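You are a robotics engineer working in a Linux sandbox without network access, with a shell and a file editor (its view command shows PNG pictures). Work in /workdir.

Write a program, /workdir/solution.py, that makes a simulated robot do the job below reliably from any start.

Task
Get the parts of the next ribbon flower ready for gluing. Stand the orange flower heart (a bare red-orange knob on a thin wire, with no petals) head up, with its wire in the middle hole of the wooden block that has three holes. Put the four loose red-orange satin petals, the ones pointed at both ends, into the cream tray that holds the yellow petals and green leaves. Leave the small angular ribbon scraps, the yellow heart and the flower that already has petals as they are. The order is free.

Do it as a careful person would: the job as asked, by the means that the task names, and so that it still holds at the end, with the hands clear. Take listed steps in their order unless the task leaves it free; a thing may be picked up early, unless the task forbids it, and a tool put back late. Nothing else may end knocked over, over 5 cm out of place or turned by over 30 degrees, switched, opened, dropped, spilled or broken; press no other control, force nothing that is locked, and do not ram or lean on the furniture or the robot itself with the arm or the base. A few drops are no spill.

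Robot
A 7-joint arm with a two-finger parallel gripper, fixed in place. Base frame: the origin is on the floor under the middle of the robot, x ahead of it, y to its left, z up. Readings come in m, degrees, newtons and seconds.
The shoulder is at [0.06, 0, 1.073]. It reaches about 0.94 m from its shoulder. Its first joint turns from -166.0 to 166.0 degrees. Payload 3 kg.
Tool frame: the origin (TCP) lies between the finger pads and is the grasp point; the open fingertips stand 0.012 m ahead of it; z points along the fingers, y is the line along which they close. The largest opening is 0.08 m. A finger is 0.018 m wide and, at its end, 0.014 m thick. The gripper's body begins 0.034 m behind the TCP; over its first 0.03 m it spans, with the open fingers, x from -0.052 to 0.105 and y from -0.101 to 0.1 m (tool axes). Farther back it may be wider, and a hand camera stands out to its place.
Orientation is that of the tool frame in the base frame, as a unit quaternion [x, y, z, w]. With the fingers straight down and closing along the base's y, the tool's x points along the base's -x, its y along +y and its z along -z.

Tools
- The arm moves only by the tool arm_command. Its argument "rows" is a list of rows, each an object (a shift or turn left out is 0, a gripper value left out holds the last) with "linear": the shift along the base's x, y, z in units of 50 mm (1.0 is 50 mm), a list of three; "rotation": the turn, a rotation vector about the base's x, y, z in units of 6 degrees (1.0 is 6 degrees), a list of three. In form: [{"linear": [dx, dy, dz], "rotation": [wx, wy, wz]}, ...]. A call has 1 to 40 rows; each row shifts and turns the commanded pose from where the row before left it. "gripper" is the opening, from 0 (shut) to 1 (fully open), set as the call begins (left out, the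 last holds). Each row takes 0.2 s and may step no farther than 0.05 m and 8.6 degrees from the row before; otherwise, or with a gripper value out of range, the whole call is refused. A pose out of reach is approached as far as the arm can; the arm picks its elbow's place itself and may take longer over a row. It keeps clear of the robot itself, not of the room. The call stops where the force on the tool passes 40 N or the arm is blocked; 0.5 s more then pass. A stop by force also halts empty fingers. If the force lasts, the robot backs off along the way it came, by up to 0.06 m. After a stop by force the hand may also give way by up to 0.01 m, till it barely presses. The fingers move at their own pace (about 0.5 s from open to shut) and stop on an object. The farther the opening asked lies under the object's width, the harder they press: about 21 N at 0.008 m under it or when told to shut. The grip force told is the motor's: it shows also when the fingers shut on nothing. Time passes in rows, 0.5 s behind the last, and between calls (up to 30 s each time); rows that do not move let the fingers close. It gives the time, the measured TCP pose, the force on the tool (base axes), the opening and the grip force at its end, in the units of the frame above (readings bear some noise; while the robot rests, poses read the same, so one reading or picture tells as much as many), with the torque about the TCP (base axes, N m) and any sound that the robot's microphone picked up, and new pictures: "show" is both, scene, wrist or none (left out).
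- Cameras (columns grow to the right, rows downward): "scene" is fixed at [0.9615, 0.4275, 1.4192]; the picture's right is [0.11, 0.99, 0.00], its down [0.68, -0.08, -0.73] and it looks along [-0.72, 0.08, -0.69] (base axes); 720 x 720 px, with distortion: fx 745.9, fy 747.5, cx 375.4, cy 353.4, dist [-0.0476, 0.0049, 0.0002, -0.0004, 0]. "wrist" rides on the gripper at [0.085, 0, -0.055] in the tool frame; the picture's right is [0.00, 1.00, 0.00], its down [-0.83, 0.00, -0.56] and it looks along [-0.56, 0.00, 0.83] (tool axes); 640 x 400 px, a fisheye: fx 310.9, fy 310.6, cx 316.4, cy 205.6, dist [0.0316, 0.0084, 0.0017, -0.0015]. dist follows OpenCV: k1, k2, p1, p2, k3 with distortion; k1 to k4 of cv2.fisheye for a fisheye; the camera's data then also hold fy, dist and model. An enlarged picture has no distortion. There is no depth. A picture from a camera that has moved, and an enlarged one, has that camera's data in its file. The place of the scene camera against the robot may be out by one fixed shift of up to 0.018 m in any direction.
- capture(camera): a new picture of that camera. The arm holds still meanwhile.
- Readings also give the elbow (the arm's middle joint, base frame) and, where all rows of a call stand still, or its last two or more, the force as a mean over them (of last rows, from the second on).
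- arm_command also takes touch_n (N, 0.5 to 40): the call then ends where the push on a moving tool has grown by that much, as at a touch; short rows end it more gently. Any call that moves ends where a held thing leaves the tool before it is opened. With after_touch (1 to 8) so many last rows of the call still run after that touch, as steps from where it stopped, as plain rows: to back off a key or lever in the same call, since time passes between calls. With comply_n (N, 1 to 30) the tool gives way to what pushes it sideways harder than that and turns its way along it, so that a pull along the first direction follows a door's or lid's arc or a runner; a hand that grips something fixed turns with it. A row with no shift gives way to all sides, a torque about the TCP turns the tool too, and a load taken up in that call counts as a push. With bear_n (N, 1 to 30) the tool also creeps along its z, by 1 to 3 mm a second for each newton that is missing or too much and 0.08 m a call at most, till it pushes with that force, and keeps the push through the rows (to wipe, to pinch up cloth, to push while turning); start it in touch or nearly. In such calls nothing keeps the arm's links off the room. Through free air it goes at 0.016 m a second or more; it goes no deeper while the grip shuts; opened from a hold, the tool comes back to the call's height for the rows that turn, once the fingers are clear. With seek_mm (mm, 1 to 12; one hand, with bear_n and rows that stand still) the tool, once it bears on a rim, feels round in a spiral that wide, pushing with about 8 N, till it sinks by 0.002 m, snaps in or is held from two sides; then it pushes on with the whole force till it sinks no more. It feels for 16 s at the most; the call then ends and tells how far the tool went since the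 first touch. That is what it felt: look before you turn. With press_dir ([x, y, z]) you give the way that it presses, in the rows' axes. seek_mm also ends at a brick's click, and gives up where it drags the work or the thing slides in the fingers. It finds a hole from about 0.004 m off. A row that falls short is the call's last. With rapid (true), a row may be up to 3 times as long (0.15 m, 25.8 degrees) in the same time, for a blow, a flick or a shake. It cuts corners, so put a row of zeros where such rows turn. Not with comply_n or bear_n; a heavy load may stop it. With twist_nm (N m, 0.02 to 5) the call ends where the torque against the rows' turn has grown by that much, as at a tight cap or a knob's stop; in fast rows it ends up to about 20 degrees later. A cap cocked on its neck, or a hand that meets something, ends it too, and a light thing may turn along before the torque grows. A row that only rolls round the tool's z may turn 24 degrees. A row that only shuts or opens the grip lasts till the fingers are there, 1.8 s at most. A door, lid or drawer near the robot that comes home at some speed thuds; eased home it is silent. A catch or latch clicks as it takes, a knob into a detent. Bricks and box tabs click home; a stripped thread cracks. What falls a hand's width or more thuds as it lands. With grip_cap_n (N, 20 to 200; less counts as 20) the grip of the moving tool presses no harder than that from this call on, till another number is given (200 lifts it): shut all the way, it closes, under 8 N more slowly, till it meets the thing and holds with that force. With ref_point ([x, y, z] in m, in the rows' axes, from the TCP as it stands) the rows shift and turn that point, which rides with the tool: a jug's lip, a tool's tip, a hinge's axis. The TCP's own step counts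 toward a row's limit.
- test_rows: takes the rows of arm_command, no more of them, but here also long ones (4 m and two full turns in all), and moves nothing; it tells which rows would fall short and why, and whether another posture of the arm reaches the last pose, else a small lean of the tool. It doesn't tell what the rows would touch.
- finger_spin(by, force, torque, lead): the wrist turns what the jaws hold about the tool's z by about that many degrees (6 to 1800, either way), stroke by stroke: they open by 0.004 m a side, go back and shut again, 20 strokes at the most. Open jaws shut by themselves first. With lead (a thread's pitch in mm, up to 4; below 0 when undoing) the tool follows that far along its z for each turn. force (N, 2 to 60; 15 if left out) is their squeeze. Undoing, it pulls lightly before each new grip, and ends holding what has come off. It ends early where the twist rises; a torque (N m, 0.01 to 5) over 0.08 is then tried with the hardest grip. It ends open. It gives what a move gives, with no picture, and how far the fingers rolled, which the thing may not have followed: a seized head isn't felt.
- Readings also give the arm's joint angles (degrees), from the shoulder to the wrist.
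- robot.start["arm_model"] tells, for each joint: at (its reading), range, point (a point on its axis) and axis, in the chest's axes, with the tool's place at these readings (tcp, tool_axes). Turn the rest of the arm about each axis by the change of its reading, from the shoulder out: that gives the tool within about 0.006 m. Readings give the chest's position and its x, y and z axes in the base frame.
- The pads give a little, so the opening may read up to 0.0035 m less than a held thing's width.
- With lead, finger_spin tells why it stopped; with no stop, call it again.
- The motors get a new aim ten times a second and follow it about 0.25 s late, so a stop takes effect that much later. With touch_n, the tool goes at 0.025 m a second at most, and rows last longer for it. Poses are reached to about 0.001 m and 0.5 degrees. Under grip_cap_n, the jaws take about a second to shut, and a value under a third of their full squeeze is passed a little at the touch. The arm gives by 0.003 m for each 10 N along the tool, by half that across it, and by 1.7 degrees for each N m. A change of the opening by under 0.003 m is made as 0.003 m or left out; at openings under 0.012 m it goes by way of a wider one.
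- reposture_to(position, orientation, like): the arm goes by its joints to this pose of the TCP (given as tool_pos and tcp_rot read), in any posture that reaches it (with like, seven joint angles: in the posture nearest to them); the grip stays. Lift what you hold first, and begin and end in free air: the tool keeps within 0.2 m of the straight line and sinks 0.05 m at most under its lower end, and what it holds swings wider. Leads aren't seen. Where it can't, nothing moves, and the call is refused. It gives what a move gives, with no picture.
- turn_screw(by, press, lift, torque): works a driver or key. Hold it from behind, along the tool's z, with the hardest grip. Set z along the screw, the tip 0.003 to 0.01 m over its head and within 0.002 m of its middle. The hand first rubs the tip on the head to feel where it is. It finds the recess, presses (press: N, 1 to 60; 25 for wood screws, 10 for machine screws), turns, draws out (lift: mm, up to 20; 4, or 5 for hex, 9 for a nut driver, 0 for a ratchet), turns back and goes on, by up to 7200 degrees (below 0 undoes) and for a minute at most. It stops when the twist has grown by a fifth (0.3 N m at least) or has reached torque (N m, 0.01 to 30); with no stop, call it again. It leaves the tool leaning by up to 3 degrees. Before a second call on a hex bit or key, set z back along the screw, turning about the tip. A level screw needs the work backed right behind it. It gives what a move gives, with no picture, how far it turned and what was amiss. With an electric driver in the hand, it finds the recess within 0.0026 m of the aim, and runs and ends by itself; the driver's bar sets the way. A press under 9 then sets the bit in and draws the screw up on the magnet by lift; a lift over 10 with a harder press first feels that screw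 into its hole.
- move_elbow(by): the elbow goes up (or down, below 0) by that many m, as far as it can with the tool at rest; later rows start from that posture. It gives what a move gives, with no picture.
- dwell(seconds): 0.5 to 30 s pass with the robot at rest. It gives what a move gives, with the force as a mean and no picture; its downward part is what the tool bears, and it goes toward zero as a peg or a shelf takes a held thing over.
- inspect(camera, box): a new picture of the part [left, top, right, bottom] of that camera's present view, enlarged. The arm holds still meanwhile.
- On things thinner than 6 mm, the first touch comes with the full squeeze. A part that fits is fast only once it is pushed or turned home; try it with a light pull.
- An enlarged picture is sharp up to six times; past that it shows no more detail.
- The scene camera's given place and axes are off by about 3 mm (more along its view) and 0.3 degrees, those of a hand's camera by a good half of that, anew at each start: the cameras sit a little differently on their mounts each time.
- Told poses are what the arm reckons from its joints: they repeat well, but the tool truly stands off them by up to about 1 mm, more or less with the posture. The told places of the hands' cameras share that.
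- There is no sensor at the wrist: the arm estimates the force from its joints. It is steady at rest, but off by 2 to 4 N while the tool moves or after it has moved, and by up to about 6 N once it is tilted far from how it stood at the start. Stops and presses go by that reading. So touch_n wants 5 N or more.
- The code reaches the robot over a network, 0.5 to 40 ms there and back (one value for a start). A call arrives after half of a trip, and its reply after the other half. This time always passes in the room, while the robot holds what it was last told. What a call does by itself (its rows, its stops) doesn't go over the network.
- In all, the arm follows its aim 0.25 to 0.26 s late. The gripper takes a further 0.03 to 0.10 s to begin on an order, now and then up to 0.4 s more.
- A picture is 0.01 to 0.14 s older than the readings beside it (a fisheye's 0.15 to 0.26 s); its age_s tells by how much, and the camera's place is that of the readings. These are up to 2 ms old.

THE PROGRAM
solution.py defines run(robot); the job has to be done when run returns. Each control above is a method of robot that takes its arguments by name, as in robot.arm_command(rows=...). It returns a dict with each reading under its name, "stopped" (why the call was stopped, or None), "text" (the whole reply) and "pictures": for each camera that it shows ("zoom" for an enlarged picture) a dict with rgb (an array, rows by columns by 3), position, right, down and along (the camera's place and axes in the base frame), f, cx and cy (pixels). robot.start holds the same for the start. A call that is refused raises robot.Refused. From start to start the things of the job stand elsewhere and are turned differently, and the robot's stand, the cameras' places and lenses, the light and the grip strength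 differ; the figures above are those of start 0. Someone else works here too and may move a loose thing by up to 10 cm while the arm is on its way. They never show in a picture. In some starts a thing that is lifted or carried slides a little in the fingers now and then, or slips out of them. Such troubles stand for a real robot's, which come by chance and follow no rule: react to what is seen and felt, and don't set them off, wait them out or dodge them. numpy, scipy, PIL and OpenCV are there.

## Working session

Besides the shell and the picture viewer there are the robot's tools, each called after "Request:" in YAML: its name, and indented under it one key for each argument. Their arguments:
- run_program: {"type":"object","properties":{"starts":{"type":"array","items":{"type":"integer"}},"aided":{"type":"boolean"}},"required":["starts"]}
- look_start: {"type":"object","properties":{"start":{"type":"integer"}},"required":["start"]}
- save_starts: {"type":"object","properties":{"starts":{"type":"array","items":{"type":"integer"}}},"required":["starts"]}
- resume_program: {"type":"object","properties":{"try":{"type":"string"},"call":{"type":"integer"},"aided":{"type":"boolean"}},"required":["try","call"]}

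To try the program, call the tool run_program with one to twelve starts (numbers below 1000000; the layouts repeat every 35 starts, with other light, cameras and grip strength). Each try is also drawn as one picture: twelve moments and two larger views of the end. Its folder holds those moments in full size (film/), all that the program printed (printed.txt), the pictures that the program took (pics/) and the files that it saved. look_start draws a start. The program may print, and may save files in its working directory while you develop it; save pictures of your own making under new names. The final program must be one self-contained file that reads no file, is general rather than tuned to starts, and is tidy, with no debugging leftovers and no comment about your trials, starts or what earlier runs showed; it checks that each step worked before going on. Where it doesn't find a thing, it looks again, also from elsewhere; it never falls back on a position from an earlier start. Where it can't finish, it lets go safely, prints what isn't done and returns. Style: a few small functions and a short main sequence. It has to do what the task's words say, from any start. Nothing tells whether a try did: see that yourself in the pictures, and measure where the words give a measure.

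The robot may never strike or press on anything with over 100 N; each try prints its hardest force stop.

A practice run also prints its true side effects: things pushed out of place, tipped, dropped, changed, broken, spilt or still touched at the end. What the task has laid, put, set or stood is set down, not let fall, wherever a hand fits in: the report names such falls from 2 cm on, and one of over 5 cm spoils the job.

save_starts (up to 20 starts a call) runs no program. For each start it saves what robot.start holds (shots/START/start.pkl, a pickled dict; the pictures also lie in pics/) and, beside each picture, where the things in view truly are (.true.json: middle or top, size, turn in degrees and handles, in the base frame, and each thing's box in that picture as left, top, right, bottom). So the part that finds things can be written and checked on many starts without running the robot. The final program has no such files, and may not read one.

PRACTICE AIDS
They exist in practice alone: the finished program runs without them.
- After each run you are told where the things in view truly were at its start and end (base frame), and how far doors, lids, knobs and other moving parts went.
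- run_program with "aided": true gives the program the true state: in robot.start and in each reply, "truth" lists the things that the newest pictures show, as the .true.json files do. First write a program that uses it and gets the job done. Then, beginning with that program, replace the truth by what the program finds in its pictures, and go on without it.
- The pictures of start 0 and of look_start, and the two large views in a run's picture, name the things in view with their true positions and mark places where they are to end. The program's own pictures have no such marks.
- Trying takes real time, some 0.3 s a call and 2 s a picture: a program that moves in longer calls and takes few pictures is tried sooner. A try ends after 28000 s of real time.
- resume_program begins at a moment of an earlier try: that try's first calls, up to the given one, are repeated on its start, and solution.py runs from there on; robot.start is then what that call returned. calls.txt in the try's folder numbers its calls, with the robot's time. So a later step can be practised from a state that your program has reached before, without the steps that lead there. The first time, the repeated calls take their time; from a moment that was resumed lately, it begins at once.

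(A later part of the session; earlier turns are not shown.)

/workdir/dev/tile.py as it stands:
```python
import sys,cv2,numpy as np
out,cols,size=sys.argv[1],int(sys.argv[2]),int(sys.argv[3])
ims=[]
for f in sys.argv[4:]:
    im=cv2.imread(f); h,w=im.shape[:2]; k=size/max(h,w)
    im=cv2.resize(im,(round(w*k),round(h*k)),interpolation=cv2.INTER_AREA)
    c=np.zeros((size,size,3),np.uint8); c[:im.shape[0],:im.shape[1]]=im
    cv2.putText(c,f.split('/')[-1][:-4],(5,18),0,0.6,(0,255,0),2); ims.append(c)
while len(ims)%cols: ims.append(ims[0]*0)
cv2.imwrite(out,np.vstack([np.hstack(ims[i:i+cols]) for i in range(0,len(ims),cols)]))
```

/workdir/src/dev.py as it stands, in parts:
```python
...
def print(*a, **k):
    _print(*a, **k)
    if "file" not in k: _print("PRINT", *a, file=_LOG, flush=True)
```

```bash
cd /workdir && grep -H -E "LEANT|RESULT" runs/022_*/log.txt; grep -v travel runs/022_start98/log.txt | cut -c1-220 | head -70; echo ------; grep -E "^wire|heading|aim|depth" runs/022_start88/log.txt | cut -c1-220 | head -20; ls runs/022_start98/pics/*.png | xargs -n1 basename | tr '\n' ' '
```

```text
runs/022_start101/log.txt:RESULT 4 True
runs/022_start103/log.txt:RESULT 4 True
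runs/022_start76/log.txt:RESULT 4 True
runs/022_start86/log.txt:RESULT 4 True
runs/022_start88/log.txt:RESULT 4 True
runs/022_start98/log.txt:RESULT 3 True
wrist shift [0.5257 0.587 ]
hole [0.2193 0.4728 0.81  ] scene shift [  4.8357   5.4569 -12.1651]
survey tray [0.5048 0.5033 0.768 ] heart Heart(head=array([0.709 , 0.3875, 0.77  ]), wire=array([-0.7934,  0.6088,  0.    ])) leads [[0.468, 0.626, 0.762], [0.512, 0.617, 0.762], [0.512, 0.652, 0.762], [0.486, 0.685, 0.7
tray (array([0.5027, 0.503 , 0.768 ]), array([ 0.682 , -0.7314,  0.    ]))
areas []
in tray 0
down [ 0.037   0.3143 -1.3   ] width 0.0136 0.0199
hold 0.0056 ([-1.2, 1.8, -1.2], 0.2)
held 0.38
spot [0.5196 0.5024 0.782 ] cost 0.00
tray unmoved 3202 1.0
held 0.38
tray (array([0.5032, 0.5023, 0.768 ]), array([ 0.682 , -0.7314,  0.    ]))
areas [176]
in tray 1
down [ 0.024  -0.1162 -1.1   ] width 0.0189 0.0255
hold 0.0088 ([-0.7, 1.1, 4.4], 0.1)
held 0.62
spot [0.4702 0.5318 0.782 ] cost 0.01
tray unmoved 3492 0.9908361970217641
held 0.60
tray (array([0.5026, 0.5018, 0.768 ]), array([ 0.682 , -0.7314,  0.    ]))
areas [176, 322]
in tray 2
down [-0.0847 -0.3345 -1.4   ] width 0.0161 0.022
hold 0.008 ([-1.9, 0.2, 1.0], 0.1)
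held 0.53
spot [0.4991 0.4821 0.782 ] cost 0.02
tray unmoved 3651 0.9942481511914544
held 0.38
tray (array([0.5026, 0.5018, 0.768 ]), array([ 0.682 , -0.7314,  0.    ]))
areas [260, 321]
in tray 2
slide [0.4866 0.6858 0.762 ] by [-0.01 -0.02  0.  ] lean 8 least 0.0458 cost 0.022
down [ 0.3417  0.4071 -1.8   ] width 0.0187 0.0259
hold 0.0088 ([-0.9, 0.6, -1.5], 0.1)
held 0.55
spot [0.5225 0.5039 0.782 ] cost 0.01
tray unmoved 3516 1.0
held 0.51
tray (array([0.5031, 0.5026, 0.768 ]), array([ 0.682 , -0.7314,  0.    ]))
areas [262, 306, 324]
in tray 3
survey tray [0.504  0.5036 0.768 ] heart Heart(head=array([0.7089, 0.3875, 0.77  ]), wire=array([-0.7931,  0.6091,  0.    ])) leads []
PRINT Looking again: no loose petal is to be seen
tray (array([0.5028, 0.5021, 0.768 ]), array([ 0.682 , -0.7314,  0.    ]))
areas [265, 309, 324]
in tray 3
survey tray [0.504  0.5036 0.768 ] heart Heart(head=array([0.7087, 0.3876, 0.77  ]), wire=array([-0.793 ,  0.6093,  0.    ])) leads []
PRINT Looking again: no loose petal is to be seen
tray (array([0.5027, 0.5014, 0.768 ]), array([ 0.682 , -0.7314,  0.    ]))
areas [262, 306, 322]
in tray 3
heart Heart(head=array([0.7042, 0.3901, 0.7704]), wire=array([-0.8141,  0.5795,  0.0388])) gap [-0.0926  0.0659  0.0044] angle 23.83864327724267
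grasp [0.6765 0.4098 0.7777] cost 0.51 serves True dist 0.03475377352513516 lean 0.0
hover offset 0.0001 shown 0.6833333333333333
opening 0.001
heading (np.float64(1.0240366292241059), 45, np.float64(56.63945056163841), np.float64(0.04255274695769193))
opening 0.001
wire Heart(head=array([0.2201, 0.4689, 1.0143]), wire=array([-0.0026, -0.0052, -1.    ])) tip [0.2196 0.468  0.8451] len 0.16920000000000082 hole [0.2193 0.4728 0.81  ]
aim miss [ 0.3249 -4.705  36.253 ] tilt 0.33499201047256644
opening 0.001
wire Heart(head=array([0.2198, 0.4724, 0.9871]), wire=array([-0.0008,  0.0063, -1.    ])) tip [0.2197 0.4735 0.8177] len 0.16940000000000083 hole [0.2193 0.4727 0.81  ]
aim miss [0.4123 0.7397 8.8649] tilt 0.36416000987259195
stopped stopped in row 33: the force on the tool changed by as much as was asked; the commanded pose now lies on the row's line, as far along as the tool got [-4.4, 0.8, -3.1]
depth 0.0373
standing Heart(head=array([0.2191, 0.4714, 0.9405]), wire=array([ 0.0005,  0.0043, -1.    ])) miss 0.0008 out 0.1305
tray (array([0.5021, 0.5022, 0.768 ]), array([ 0.682 , -0.7314,  0.    ]))
areas [263, 310, 319]
in tray 3
------
heading (np.float64(0.48226534064158766), -55, np.float64(61.233980109623815), np.float64(0.04232196801877561))
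wire Heart(head=array([0.1843, 0.4372, 1.0113]), wire=array([ 0.0059, -0.004 , -1.    ])) tip [0.1853 0.4366 0.8435] len 0.1678000000000007 hole False
heading (np.float64(0.48420075670567875), -55, np.float64(61.26301135058518), np.float64(0.043556525047764916))
wire Heart(head=array([0.1843, 0.4361, 1.0122]), wire=array([ 0.0288,  0.0057, -0.9996])) tip [0.1891 0.437  0.8448] len 0.1674000000000007 hole False
heading (np.float64(0.48446534181729156), -55, np.float64(61.26698012725937), np.float64(0.04283019118666184))
wire Heart(head=array([0.1859, 0.4375, 1.0111]), wire=array([ 0.002 ,  0.0055, -1.    ])) tip [0.1863 0.4384 0.8431] len 0.16800000000000076 hole False
heading (np.float64(0.4816764826231079), -55, np.float64(61.22514723934662), np.float64(0.042948695051345256))
wire Heart(head=array([0.1849, 0.4367, 1.0119]), wire=array([ 0.0056,  0.0003, -1.    ])) tip [0.1858 0.4368 0.845 ] len 0.16700000000000073 hole False
heading (np.float64(0.4839849015870665), -55, np.float64(61.259773523806), np.float64(0.04295996686220836))
wire Heart(head=array([0.1823, 0.437 , 1.012 ]), wire=array([ 0.0052,  0.0058, -1.    ])) tip [0.1832 0.438  0.844 ] len 0.1680000000000007 hole False
heading (np.float64(0.4839849015870665), -55, np.float64(61.259773523806), np.float64(0.043783180830646584))
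wire Heart(head=array([0.1813, 0.4384, 1.013 ]), wire=array([ 0.0033,  0.0025, -1.    ])) tip [0.1818 0.4388 0.8442] len 0.16880000000000075 hole False
heading (np.float64(0.4838328587377859), -55, np.float64(61.25749288106679), np.float64(0.043273553282758934))
wire Heart(head=array([0.1842, 0.4374, 1.0102]), wire=array([ 0.0259,  0.0158, -0.9995])) tip [0.1885 0.44   0.8413] len 0.1690000000000008 hole False
heading (np.float64(0.4831698532901191), -55, np.float64(61.247547799351786), np.float64(0.04279189363825603))
wire Heart(head=array([0.1847, 0.4375, 1.0101]), wire=array([ 0.0391,  0.0177, -0.9991])) tip [0.1913 0.4405 0.8415] len 0.16880000000000075 hole False
heading (np.float64(0.4828971117409727), -55, np.float64(61.24345667611459), np.float64(0.04284234990459228))
wire Heart(head=array([0.1831, 0.4367, 1.0109]), wire=array([ 0.0066, -0.0012, -1.    ])) tip [0.1843 0.4365 0.8427] len 0.16820000000000077 hole False
heading (np.float64(0.482082228989466), -55, np.float64(61.23123343484199), np.float64(0.04372369615493908))
wire Heart(head=array([0.1843, 0.4384, 1.0121]), wire=array([ 0.0051,  0.0003, -1.    ])) tip [0.1851 0.4384 0.8441] len 0.1680000000000007 hole False
000_scene.png 000_wrist.png 001_scene.png 002_zoom.png 005_wrist.png 009_wrist.png 012_zoom.png 013_scene.png 014_zoom.png 015_zoom.png 017_wrist.png 020_wrist.png 024_wrist.png 028_zoom.png 032_zoom.png 033_wrist.png 035_wrist.png 036_wrist.png 047_zoom.png 051_wrist.png 053_wrist.png 057_wrist.png 063_zoom.png 066_zoom.png 067_wrist.png 070_wrist.png 071_wrist.png 080_zoom.png 084_wrist.png 086_wrist.png 090_wrist.png 093_zoom.png 097_zoom.png 098_wrist.png 100_wrist.png 101_wrist.png 112_zoom.png 116_wrist.png 118_wrist.png 121_wrist.png 126_wrist.png 132_zoom.png 134_zoom.png 140_wrist.png 143_wrist.png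 147_zoom.png 150_zoom.png 151_wrist.png 154_wrist.png 155_wrist.png 163_zoom.png 167_wrist.png 169_scene.png 170_zoom.png 171_zoom.png 173_wrist.png 175_wrist.png 177_wrist.png 180_wrist.png 182_wrist.png 184_wrist.png 187_wrist.png 189_wrist.png 191_wrist.png 194_wrist.png 197_scene.png 198_zoom.png 199_zoom.png 201_wrist.png 203_wrist.png 205_wrist.png 208_wrist.png 210_wrist.png 212_wrist.png 215_wrist.png 217_wrist.png 219_wrist.png 222_wrist.png 225_wrist.png 227_wrist.png 232_wrist.png 234_zoom.png 237_zoom.png 240_zoom.png 243_zoom.png 246_zoom.png 254_wrist.png 256_scene.png 257_zoom.png 258_zoom.png 259_zoom.png 261_wrist.png 263_wrist.png 265_wrist.png 268_wrist.png 270_wrist.png 272_wrist.png 274_wrist.png 276_wrist.png 279_wrist.png 281_wrist.png 284_wrist.png 286_scene.png 287_zoom.png 288_zoom.png 289_zoom.png 291_wrist.png 293_wrist.png 295_wrist.png 297_wrist.png 300_wrist.png 302_wrist.png 304_wrist.png 306_wrist.png 308_wrist.png 310_wrist.png 314_wrist.png 316_zoom.png 
```

```bash
cd /workdir && P=runs/022_start98/pics; python3 dev/tile.py /tmp/t.png 3 520 $P/084_wrist.png $P/100_wrist.png $P/101_wrist.png $P/112_zoom.png $P/116_wrist.png $P/167_wrist.png $P/035_wrist.png $P/047_zoom.png $P/051_wrist.png; sed -n 95,120p runs/022_start98/calls.txt | cut -c1-200
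```

```text
95 127.2 s arm_command
96 132.9 s arm_command
97 132.9 s capture
98 136.8 s arm_command
99 136.8 s capture
100 140.2 s arm_command
101 140.2 s capture
102 142.0 s arm_command
103 150.6 s arm_command
104 154.7 s arm_command
105 154.7 s capture
106 155.6 s arm_command
107 156.6 s arm_command
108 157.5 s arm_command
109 160.2 s arm_command
110 160.2 s inspect
111 162.1 s arm_command
112 162.2 s inspect
113 163.7 s arm_command
114 164.8 s arm_command
115 173.3 s arm_command
116 176.9 s arm_command
117 176.9 s capture
118 177.9 s arm_command
119 182.1 s arm_command
120 182.1 s capture
```

View /tmp/t.png

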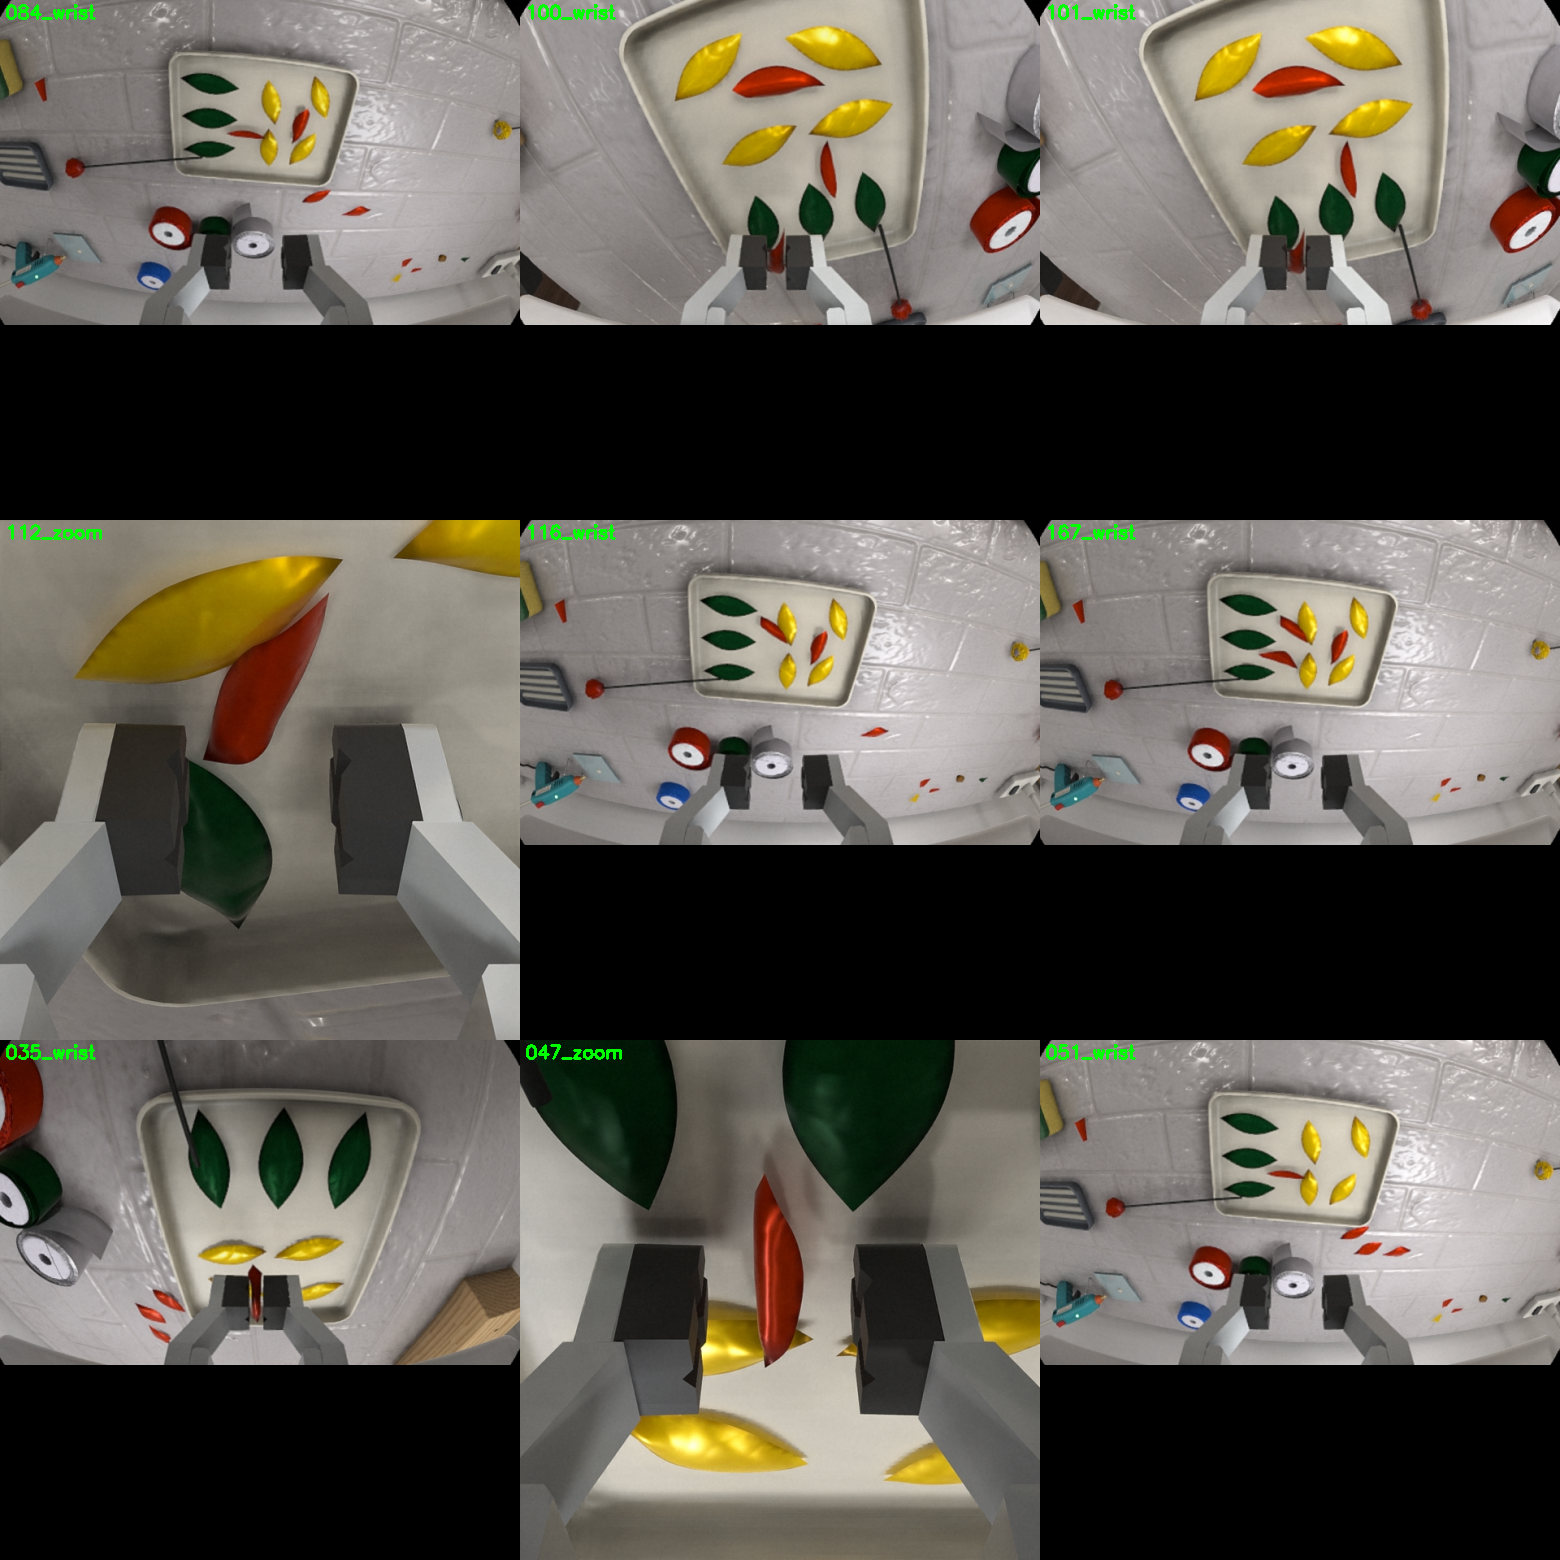

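```bash
cd /workdir && P=runs/022_start98/pics; python3 dev/tile.py /tmp/t.png 2 900 $P/013_scene.png $P/169_scene.png; ls runs/022_start98 runs/022_start98/film
```

```text
runs/022_start98:
calls.txt
film
film.png
log.txt
pics
printed.txt
solution.py

runs/022_start98/film:
00_0s.png
01_21s.png
02_41s.png
03_71s.png
04_96s.png
05_125s.png
06_173s.png
07_212s.png
08_255s.png
09_323s.png
10_390s.png
11_454s.png
```

View /tmp/t.png

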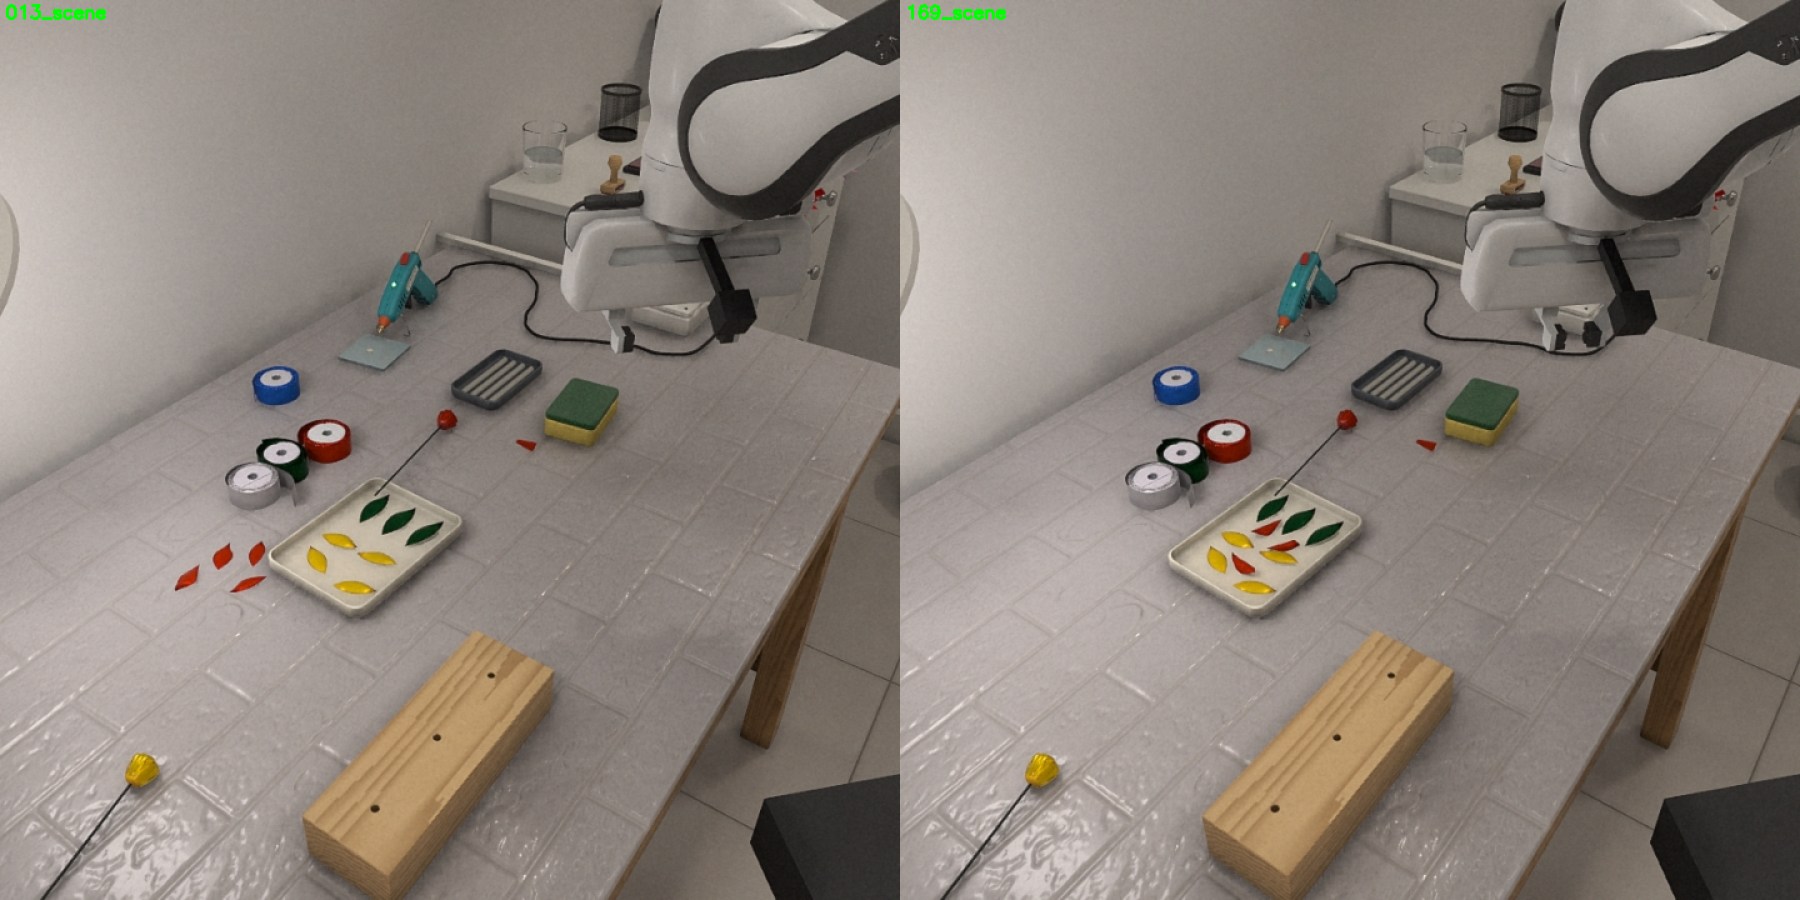

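```bash
cd /workdir; sed -n 78,98p runs/022_start98/calls.txt | cut -c1-200; cat > solution.py <<'E'
def run(robot):
    robot.capture(camera="wrist")
    print(robot.start.get("tool_pos"), robot.start.get("grip_width"))
E
```

```text
78 109.2 s inspect
79 110.5 s arm_command
80 112.0 s arm_command
81 112.0 s inspect
82 112.1 s capture
83 116.5 s arm_command
84 116.5 s capture
85 116.5 s capture
86 117.6 s arm_command
87 118.5 s arm_command
88 119.4 s arm_command
89 122.2 s arm_command
90 123.1 s arm_command
91 124.0 s arm_command
92 124.9 s arm_command
93 125.8 s arm_command
94 125.8 s inspect
95 127.2 s arm_command
96 132.9 s arm_command
97 132.9 s capture
98 136.8 s arm_command
```

Request:
resume_program:
  try: "022_start98"
  call: 89

```text
start 98: the program ran to its end; ended at 122 s after 1 calls; force stops 0; side effects: petal is still touched; picture: runs/023_start98/film.png
truly, at the start (base frame, m): flower heart middle [0.639, 0.438, 0.775], turned 63.0 degrees; centre flower stand hole top [0.219, 0.474, 0.772], turned 45.0 degrees; ribbon petal middle [0.513, 0.619, 0.761], its own corners [[0.525, 0.623, 0.76], [0.508, 0.627, 0.761], [0.502, 0.616, 0.761], [0.522, 0.611, 0.761]], 100% lying open; petal tray top [0.502, 0.505, 0.764], turned 43.0 degrees; ribbon petal middle [0.489, 0.686, 0.762], its own corners [[0.478, 0.682, 0.762], [0.484, 0.678, 0.762], [0.508, 0.677, 0.76], [0.478, 0.699, 0.76]], 100% lying open; ribbon petal middle [0.47, 0.627, 0.762], its own corners [[0.46, 0.635, 0.761], [0.468, 0.617, 0.762], [0.478, 0.623, 0.761], [0.472, 0.637, 0.761]], 100% lying open; ribbon petal middle [0.515, 0.653, 0.761], its own corners [[0.524, 0.658, 0.762], [0.51, 0.664, 0.761], [0.504, 0.649, 0.76], [0.517, 0.643, 0.76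]], 100% lying open; ribbon leaf middle [0.509, 0.445, 0.766], its own corners [[0.523, 0.437, 0.764], [0.507, 0.461, 0.765], [0.495, 0.453, 0.767], [0.512, 0.429, 0.765]], 100% lying open; ribbon offcut middle [0.654, 0.303, 0.761], its own corners [[0.635, 0.299, 0.762], [0.653, 0.289, 0.762], [0.666, 0.31, 0.761], [0.659, 0.314, 0.761]], 100% lying open; sponge middle [0.689, 0.223, 0.776]; ribbon leaf middle [0.535, 0.469, 0.766], its own corners [[0.55, 0.463, 0.765], [0.531, 0.485, 0.765], [0.519, 0.475, 0.765], [0.539, 0.453, 0.765]], 100% lying open; ribbon petal middle [0.48, 0.497, 0.766], its own corners [[0.481, 0.511, 0.765], [0.469, 0.491, 0.765], [0.479, 0.484, 0.765], [0.491, 0.501, 0.765]], 100% lying open; petal tray middle [0.502, 0.505, 0.768], turned 43.0 degrees; ribbon petal middle [0.442, 0.523, 0.766], its own corners [[0.445, 0.513, 0.765], [0.452, 0.533, 0.765], [0.44, 0.537, 0.765], [0.432, 0.514, 0.764]], 100% lying open; ribbon leaf middle [0.561, 0.493, 0.766], its own corners [[0.576, 0.488, 0.765], [0.554, 0.508, 0.765], [0.545, 0.497, 0.765], [0.567, 0.478, 0.765]], 100% lying open; flower stand middle [0.219, 0.474, 0.785], turned 45.0 degrees
truly, at the end (base frame, m): flower heart middle [0.639, 0.438, 0.775], turned 63.0 degrees; centre flower stand hole top [0.219, 0.474, 0.772], turned 45.0 degrees; ribbon petal middle [0.5, 0.481, 0.775], its own corners [[0.508, 0.472, 0.774], [0.499, 0.487, 0.771], [0.493, 0.49, 0.78], [0.5, 0.473, 0.771]], 63% lying open; petal tray top [0.502, 0.505, 0.764], turned 43.0 degrees; ribbon petal middle [0.489, 0.686, 0.762], its own corners [[0.478, 0.682, 0.762], [0.484, 0.678, 0.762], [0.508, 0.677, 0.76], [0.478, 0.699, 0.76]], 100% lying open; ribbon petal middle [0.52, 0.504, 0.77], its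 own corners [[0.51, 0.509, 0.771], [0.522, 0.496, 0.77], [0.525, 0.5, 0.765], [0.514, 0.511, 0.765]], 72% lying open; ribbon petal middle [0.473, 0.532, 0.768], its own corners [[0.476, 0.541, 0.766], [0.463, 0.534, 0.765], [0.467, 0.522, 0.768], [0.48, 0.529, 0.764]], 93% lying open; ribbon petal middle [0.48, 0.497, 0.766], its own corners [[0.481, 0.511, 0.765], [0.469, 0.491, 0.765], [0.479, 0.484, 0.765], [0.491, 0.501, 0.765]], 100% lying open; petal tray middle [0.502, 0.505, 0.768], turned 43.0 degrees; ribbon leaf middle [0.509, 0.445, 0.766], its own corners [[0.523, 0.437, 0.764], [0.507, 0.461, 0.765], [0.495, 0.453, 0.767], [0.512, 0.429, 0.765]], 100% lying open; ribbon leaf middle [0.535, 0.469, 0.766], its own corners [[0.55, 0.463, 0.765], [0.531, 0.485, 0.765], [0.519, 0.475, 0.765], [0.539, 0.453, 0.765]], 100% lying open; ribbon petal middle [0.514, 0.534, 0.766], its own corners [[0.515, 0.522, 0.766], [0.527, 0.539, 0.765], [0.516, 0.547, 0.765], [0.501, 0.528, 0.765]], 100% lying open; ribbon leaf middle [0.561, 0.493, 0.766], its own corners [[0.576, 0.488, 0.765], [0.554, 0.508, 0.765], [0.545, 0.497, 0.765], [0.567, 0.478, 0.765]], 100% lying open; ribbon petal middle [0.442, 0.523, 0.766], its own corners [[0.445, 0.513, 0.765], [0.452, 0.533, 0.765], [0.44, 0.537, 0.765], [0.432, 0.514, 0.764]], 100% lying open; ribbon petal middle [0.488, 0.558, 0.766], its own corners [[0.494, 0.568, 0.766], [0.475, 0.561, 0.765], [0.479, 0.549, 0.765], [0.502, 0.555, 0.764]], 100% lying open; ribbon end middle [0.617, 0.615, 0.772], its own corners [[0.589, 0.634, 0.76], [0.582, 0.579, 0.76], [0.579, 0.58, 0.785], [0.589, 0.634, 0.785]], 16% lying open
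[0.4989, 0.4814, 0.7825] 0.008
```

Request:
resume_program:
  try: "022_start98"
  call: 93

```text
start 98: the program ran to its end; ended at 126 s after 1 calls; force stops 0; side effects: none; picture: runs/024_start98/film.png
truly, at the start (base frame, m): flower heart middle [0.639, 0.438, 0.775], turned 63.0 degrees; centre flower stand hole top [0.219, 0.474, 0.772], turned 45.0 degrees; ribbon petal middle [0.513, 0.619, 0.761], its own corners [[0.525, 0.623, 0.76], [0.508, 0.627, 0.761], [0.502, 0.616, 0.761], [0.522, 0.611, 0.761]], 100% lying open; petal tray top [0.502, 0.505, 0.764], turned 43.0 degrees; ribbon petal middle [0.489, 0.686, 0.762], its own corners [[0.478, 0.682, 0.762], [0.484, 0.678, 0.762], [0.508, 0.677, 0.76], [0.478, 0.699, 0.76]], 100% lying open; ribbon petal middle [0.47, 0.627, 0.762], its own corners [[0.46, 0.635, 0.761], [0.468, 0.617, 0.762], [0.478, 0.623, 0.761], [0.472, 0.637, 0.761]], 100% lying open; ribbon petal middle [0.515, 0.653, 0.761], its own corners [[0.524, 0.658, 0.762], [0.51, 0.664, 0.761], [0.504, 0.649, 0.76], [0.517, 0.643, 0.76]], 100% lying open; ribbon leaf middle [0.509, 0.445, 0.766], its own corners [[0.523, 0.437, 0.764], [0.507, 0.461, 0.765], [0.495, 0.453, 0.767], [0.512, 0.429, 0.765]], 100% lying open; ribbon offcut middle [0.654, 0.303, 0.761], its own corners [[0.635, 0.299, 0.762], [0.653, 0.289, 0.762], [0.666, 0.31, 0.761], [0.659, 0.314, 0.761]], 100% lying open; sponge middle [0.689, 0.223, 0.776]; ribbon leaf middle [0.535, 0.469, 0.766], its own corners [[0.55, 0.463, 0.765], [0.531, 0.485, 0.765], [0.519, 0.475, 0.765], [0.539, 0.453, 0.765]], 100% lying open; ribbon petal middle [0.48, 0.497, 0.766], its own corners [[0.481, 0.511, 0.765], [0.469, 0.491, 0.765], [0.479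, 0.484, 0.765], [0.491, 0.501, 0.765]], 100% lying open; petal tray middle [0.502, 0.505, 0.768], turned 43.0 degrees; ribbon petal middle [0.442, 0.523, 0.766], its own corners [[0.445, 0.513, 0.765], [0.452, 0.533, 0.765], [0.44, 0.537, 0.765], [0.432, 0.514, 0.764]], 100% lying open; ribbon leaf middle [0.561, 0.493, 0.766], its own corners [[0.576, 0.488, 0.765], [0.554, 0.508, 0.765], [0.545, 0.497, 0.765], [0.567, 0.478, 0.765]], 100% lying open; flower stand middle [0.219, 0.474, 0.785], turned 45.0 degrees
truly, at the end (base frame, m): flower heart middle [0.639, 0.438, 0.775], turned 63.0 degrees; centre flower stand hole top [0.219, 0.474, 0.772], turned 45.0 degrees; ribbon petal middle [0.494, 0.491, 0.768], its own corners [[0.501, 0.48, 0.769], [0.499, 0.498, 0.764], [0.49, 0.502, 0.77], [0.491, 0.482, 0.764]], 92% lying open; petal tray top [0.502, 0.505, 0.764], turned 43.0 degrees; ribbon petal middle [0.489, 0.686, 0.762], its own corners [[0.478, 0.682, 0.762], [0.484, 0.678, 0.762], [0.508, 0.677, 0.76], [0.478, 0.699, 0.76]], 100% lying open; ribbon petal middle [0.569, 0.585, 0.772], its own corners [[0.558, 0.59, 0.77], [0.572, 0.58, 0.778], [0.574, 0.579, 0.772], [0.563, 0.587, 0.765]], 57% lying open; ribbon petal middle [0.473, 0.532, 0.768], its own corners [[0.476, 0.541, 0.766], [0.463, 0.534, 0.765], [0.467, 0.522, 0.768], [0.48, 0.529, 0.764]], 93% lying open; ribbon petal middle [0.482, 0.496, 0.766], its own corners [[0.483, 0.509, 0.765], [0.47, 0.489, 0.766], [0.481, 0.482, 0.765], [0.492, 0.499, 0.765]], 100% lying open; petal tray middle [0.502, 0.505, 0.768], turned 43.0 degrees; ribbon leaf middle [0.509, 0.445, 0.766], its own corners [[0.523, 0.437, 0.764], [0.507, 0.461, 0.765], [0.495, 0.453, 0.767], [0.512, 0.429, 0.765]],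 100% lying open; ribbon petal middle [0.515, 0.536, 0.766], its own corners [[0.515, 0.524, 0.766], [0.528, 0.54, 0.766], [0.519, 0.549, 0.765], [0.502, 0.531, 0.765]], 100% lying open; ribbon leaf middle [0.561, 0.495, 0.766], its own corners [[0.576, 0.489, 0.765], [0.555, 0.51, 0.766], [0.546, 0.5, 0.765], [0.567, 0.479, 0.764]], 100% lying open; ribbon petal middle [0.442, 0.523, 0.766], its own corners [[0.445, 0.513, 0.765], [0.452, 0.533, 0.765], [0.44, 0.537, 0.765], [0.432, 0.514, 0.764]], 100% lying open; ribbon petal middle [0.488, 0.558, 0.766], its own corners [[0.494, 0.568, 0.766], [0.475, 0.561, 0.765], [0.479, 0.549, 0.765], [0.502, 0.555, 0.764]], 100% lying open; ribbon end middle [0.617, 0.615, 0.772], its own corners [[0.589, 0.634, 0.76], [0.582, 0.579, 0.76], [0.579, 0.581, 0.785], [0.589, 0.634, 0.785]], 16% lying open; ribbon roll middle [0.613, 0.621, 0.772], turned -45.0 degrees
[0.4989, 0.4814, 0.7825] 0.022
```

```bash
cd /workdir && python3 dev/tile.py /tmp/t.png 2 900 $(ls runs/023_start98/pics/*wrist.png | tail -1) $(ls runs/024_start98/pics/*wrist.png | tail -1) runs/022_start98/pics/118_wrist.png runs/022_start98/pics/175_wrist.png
```

```text
(no output)
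```

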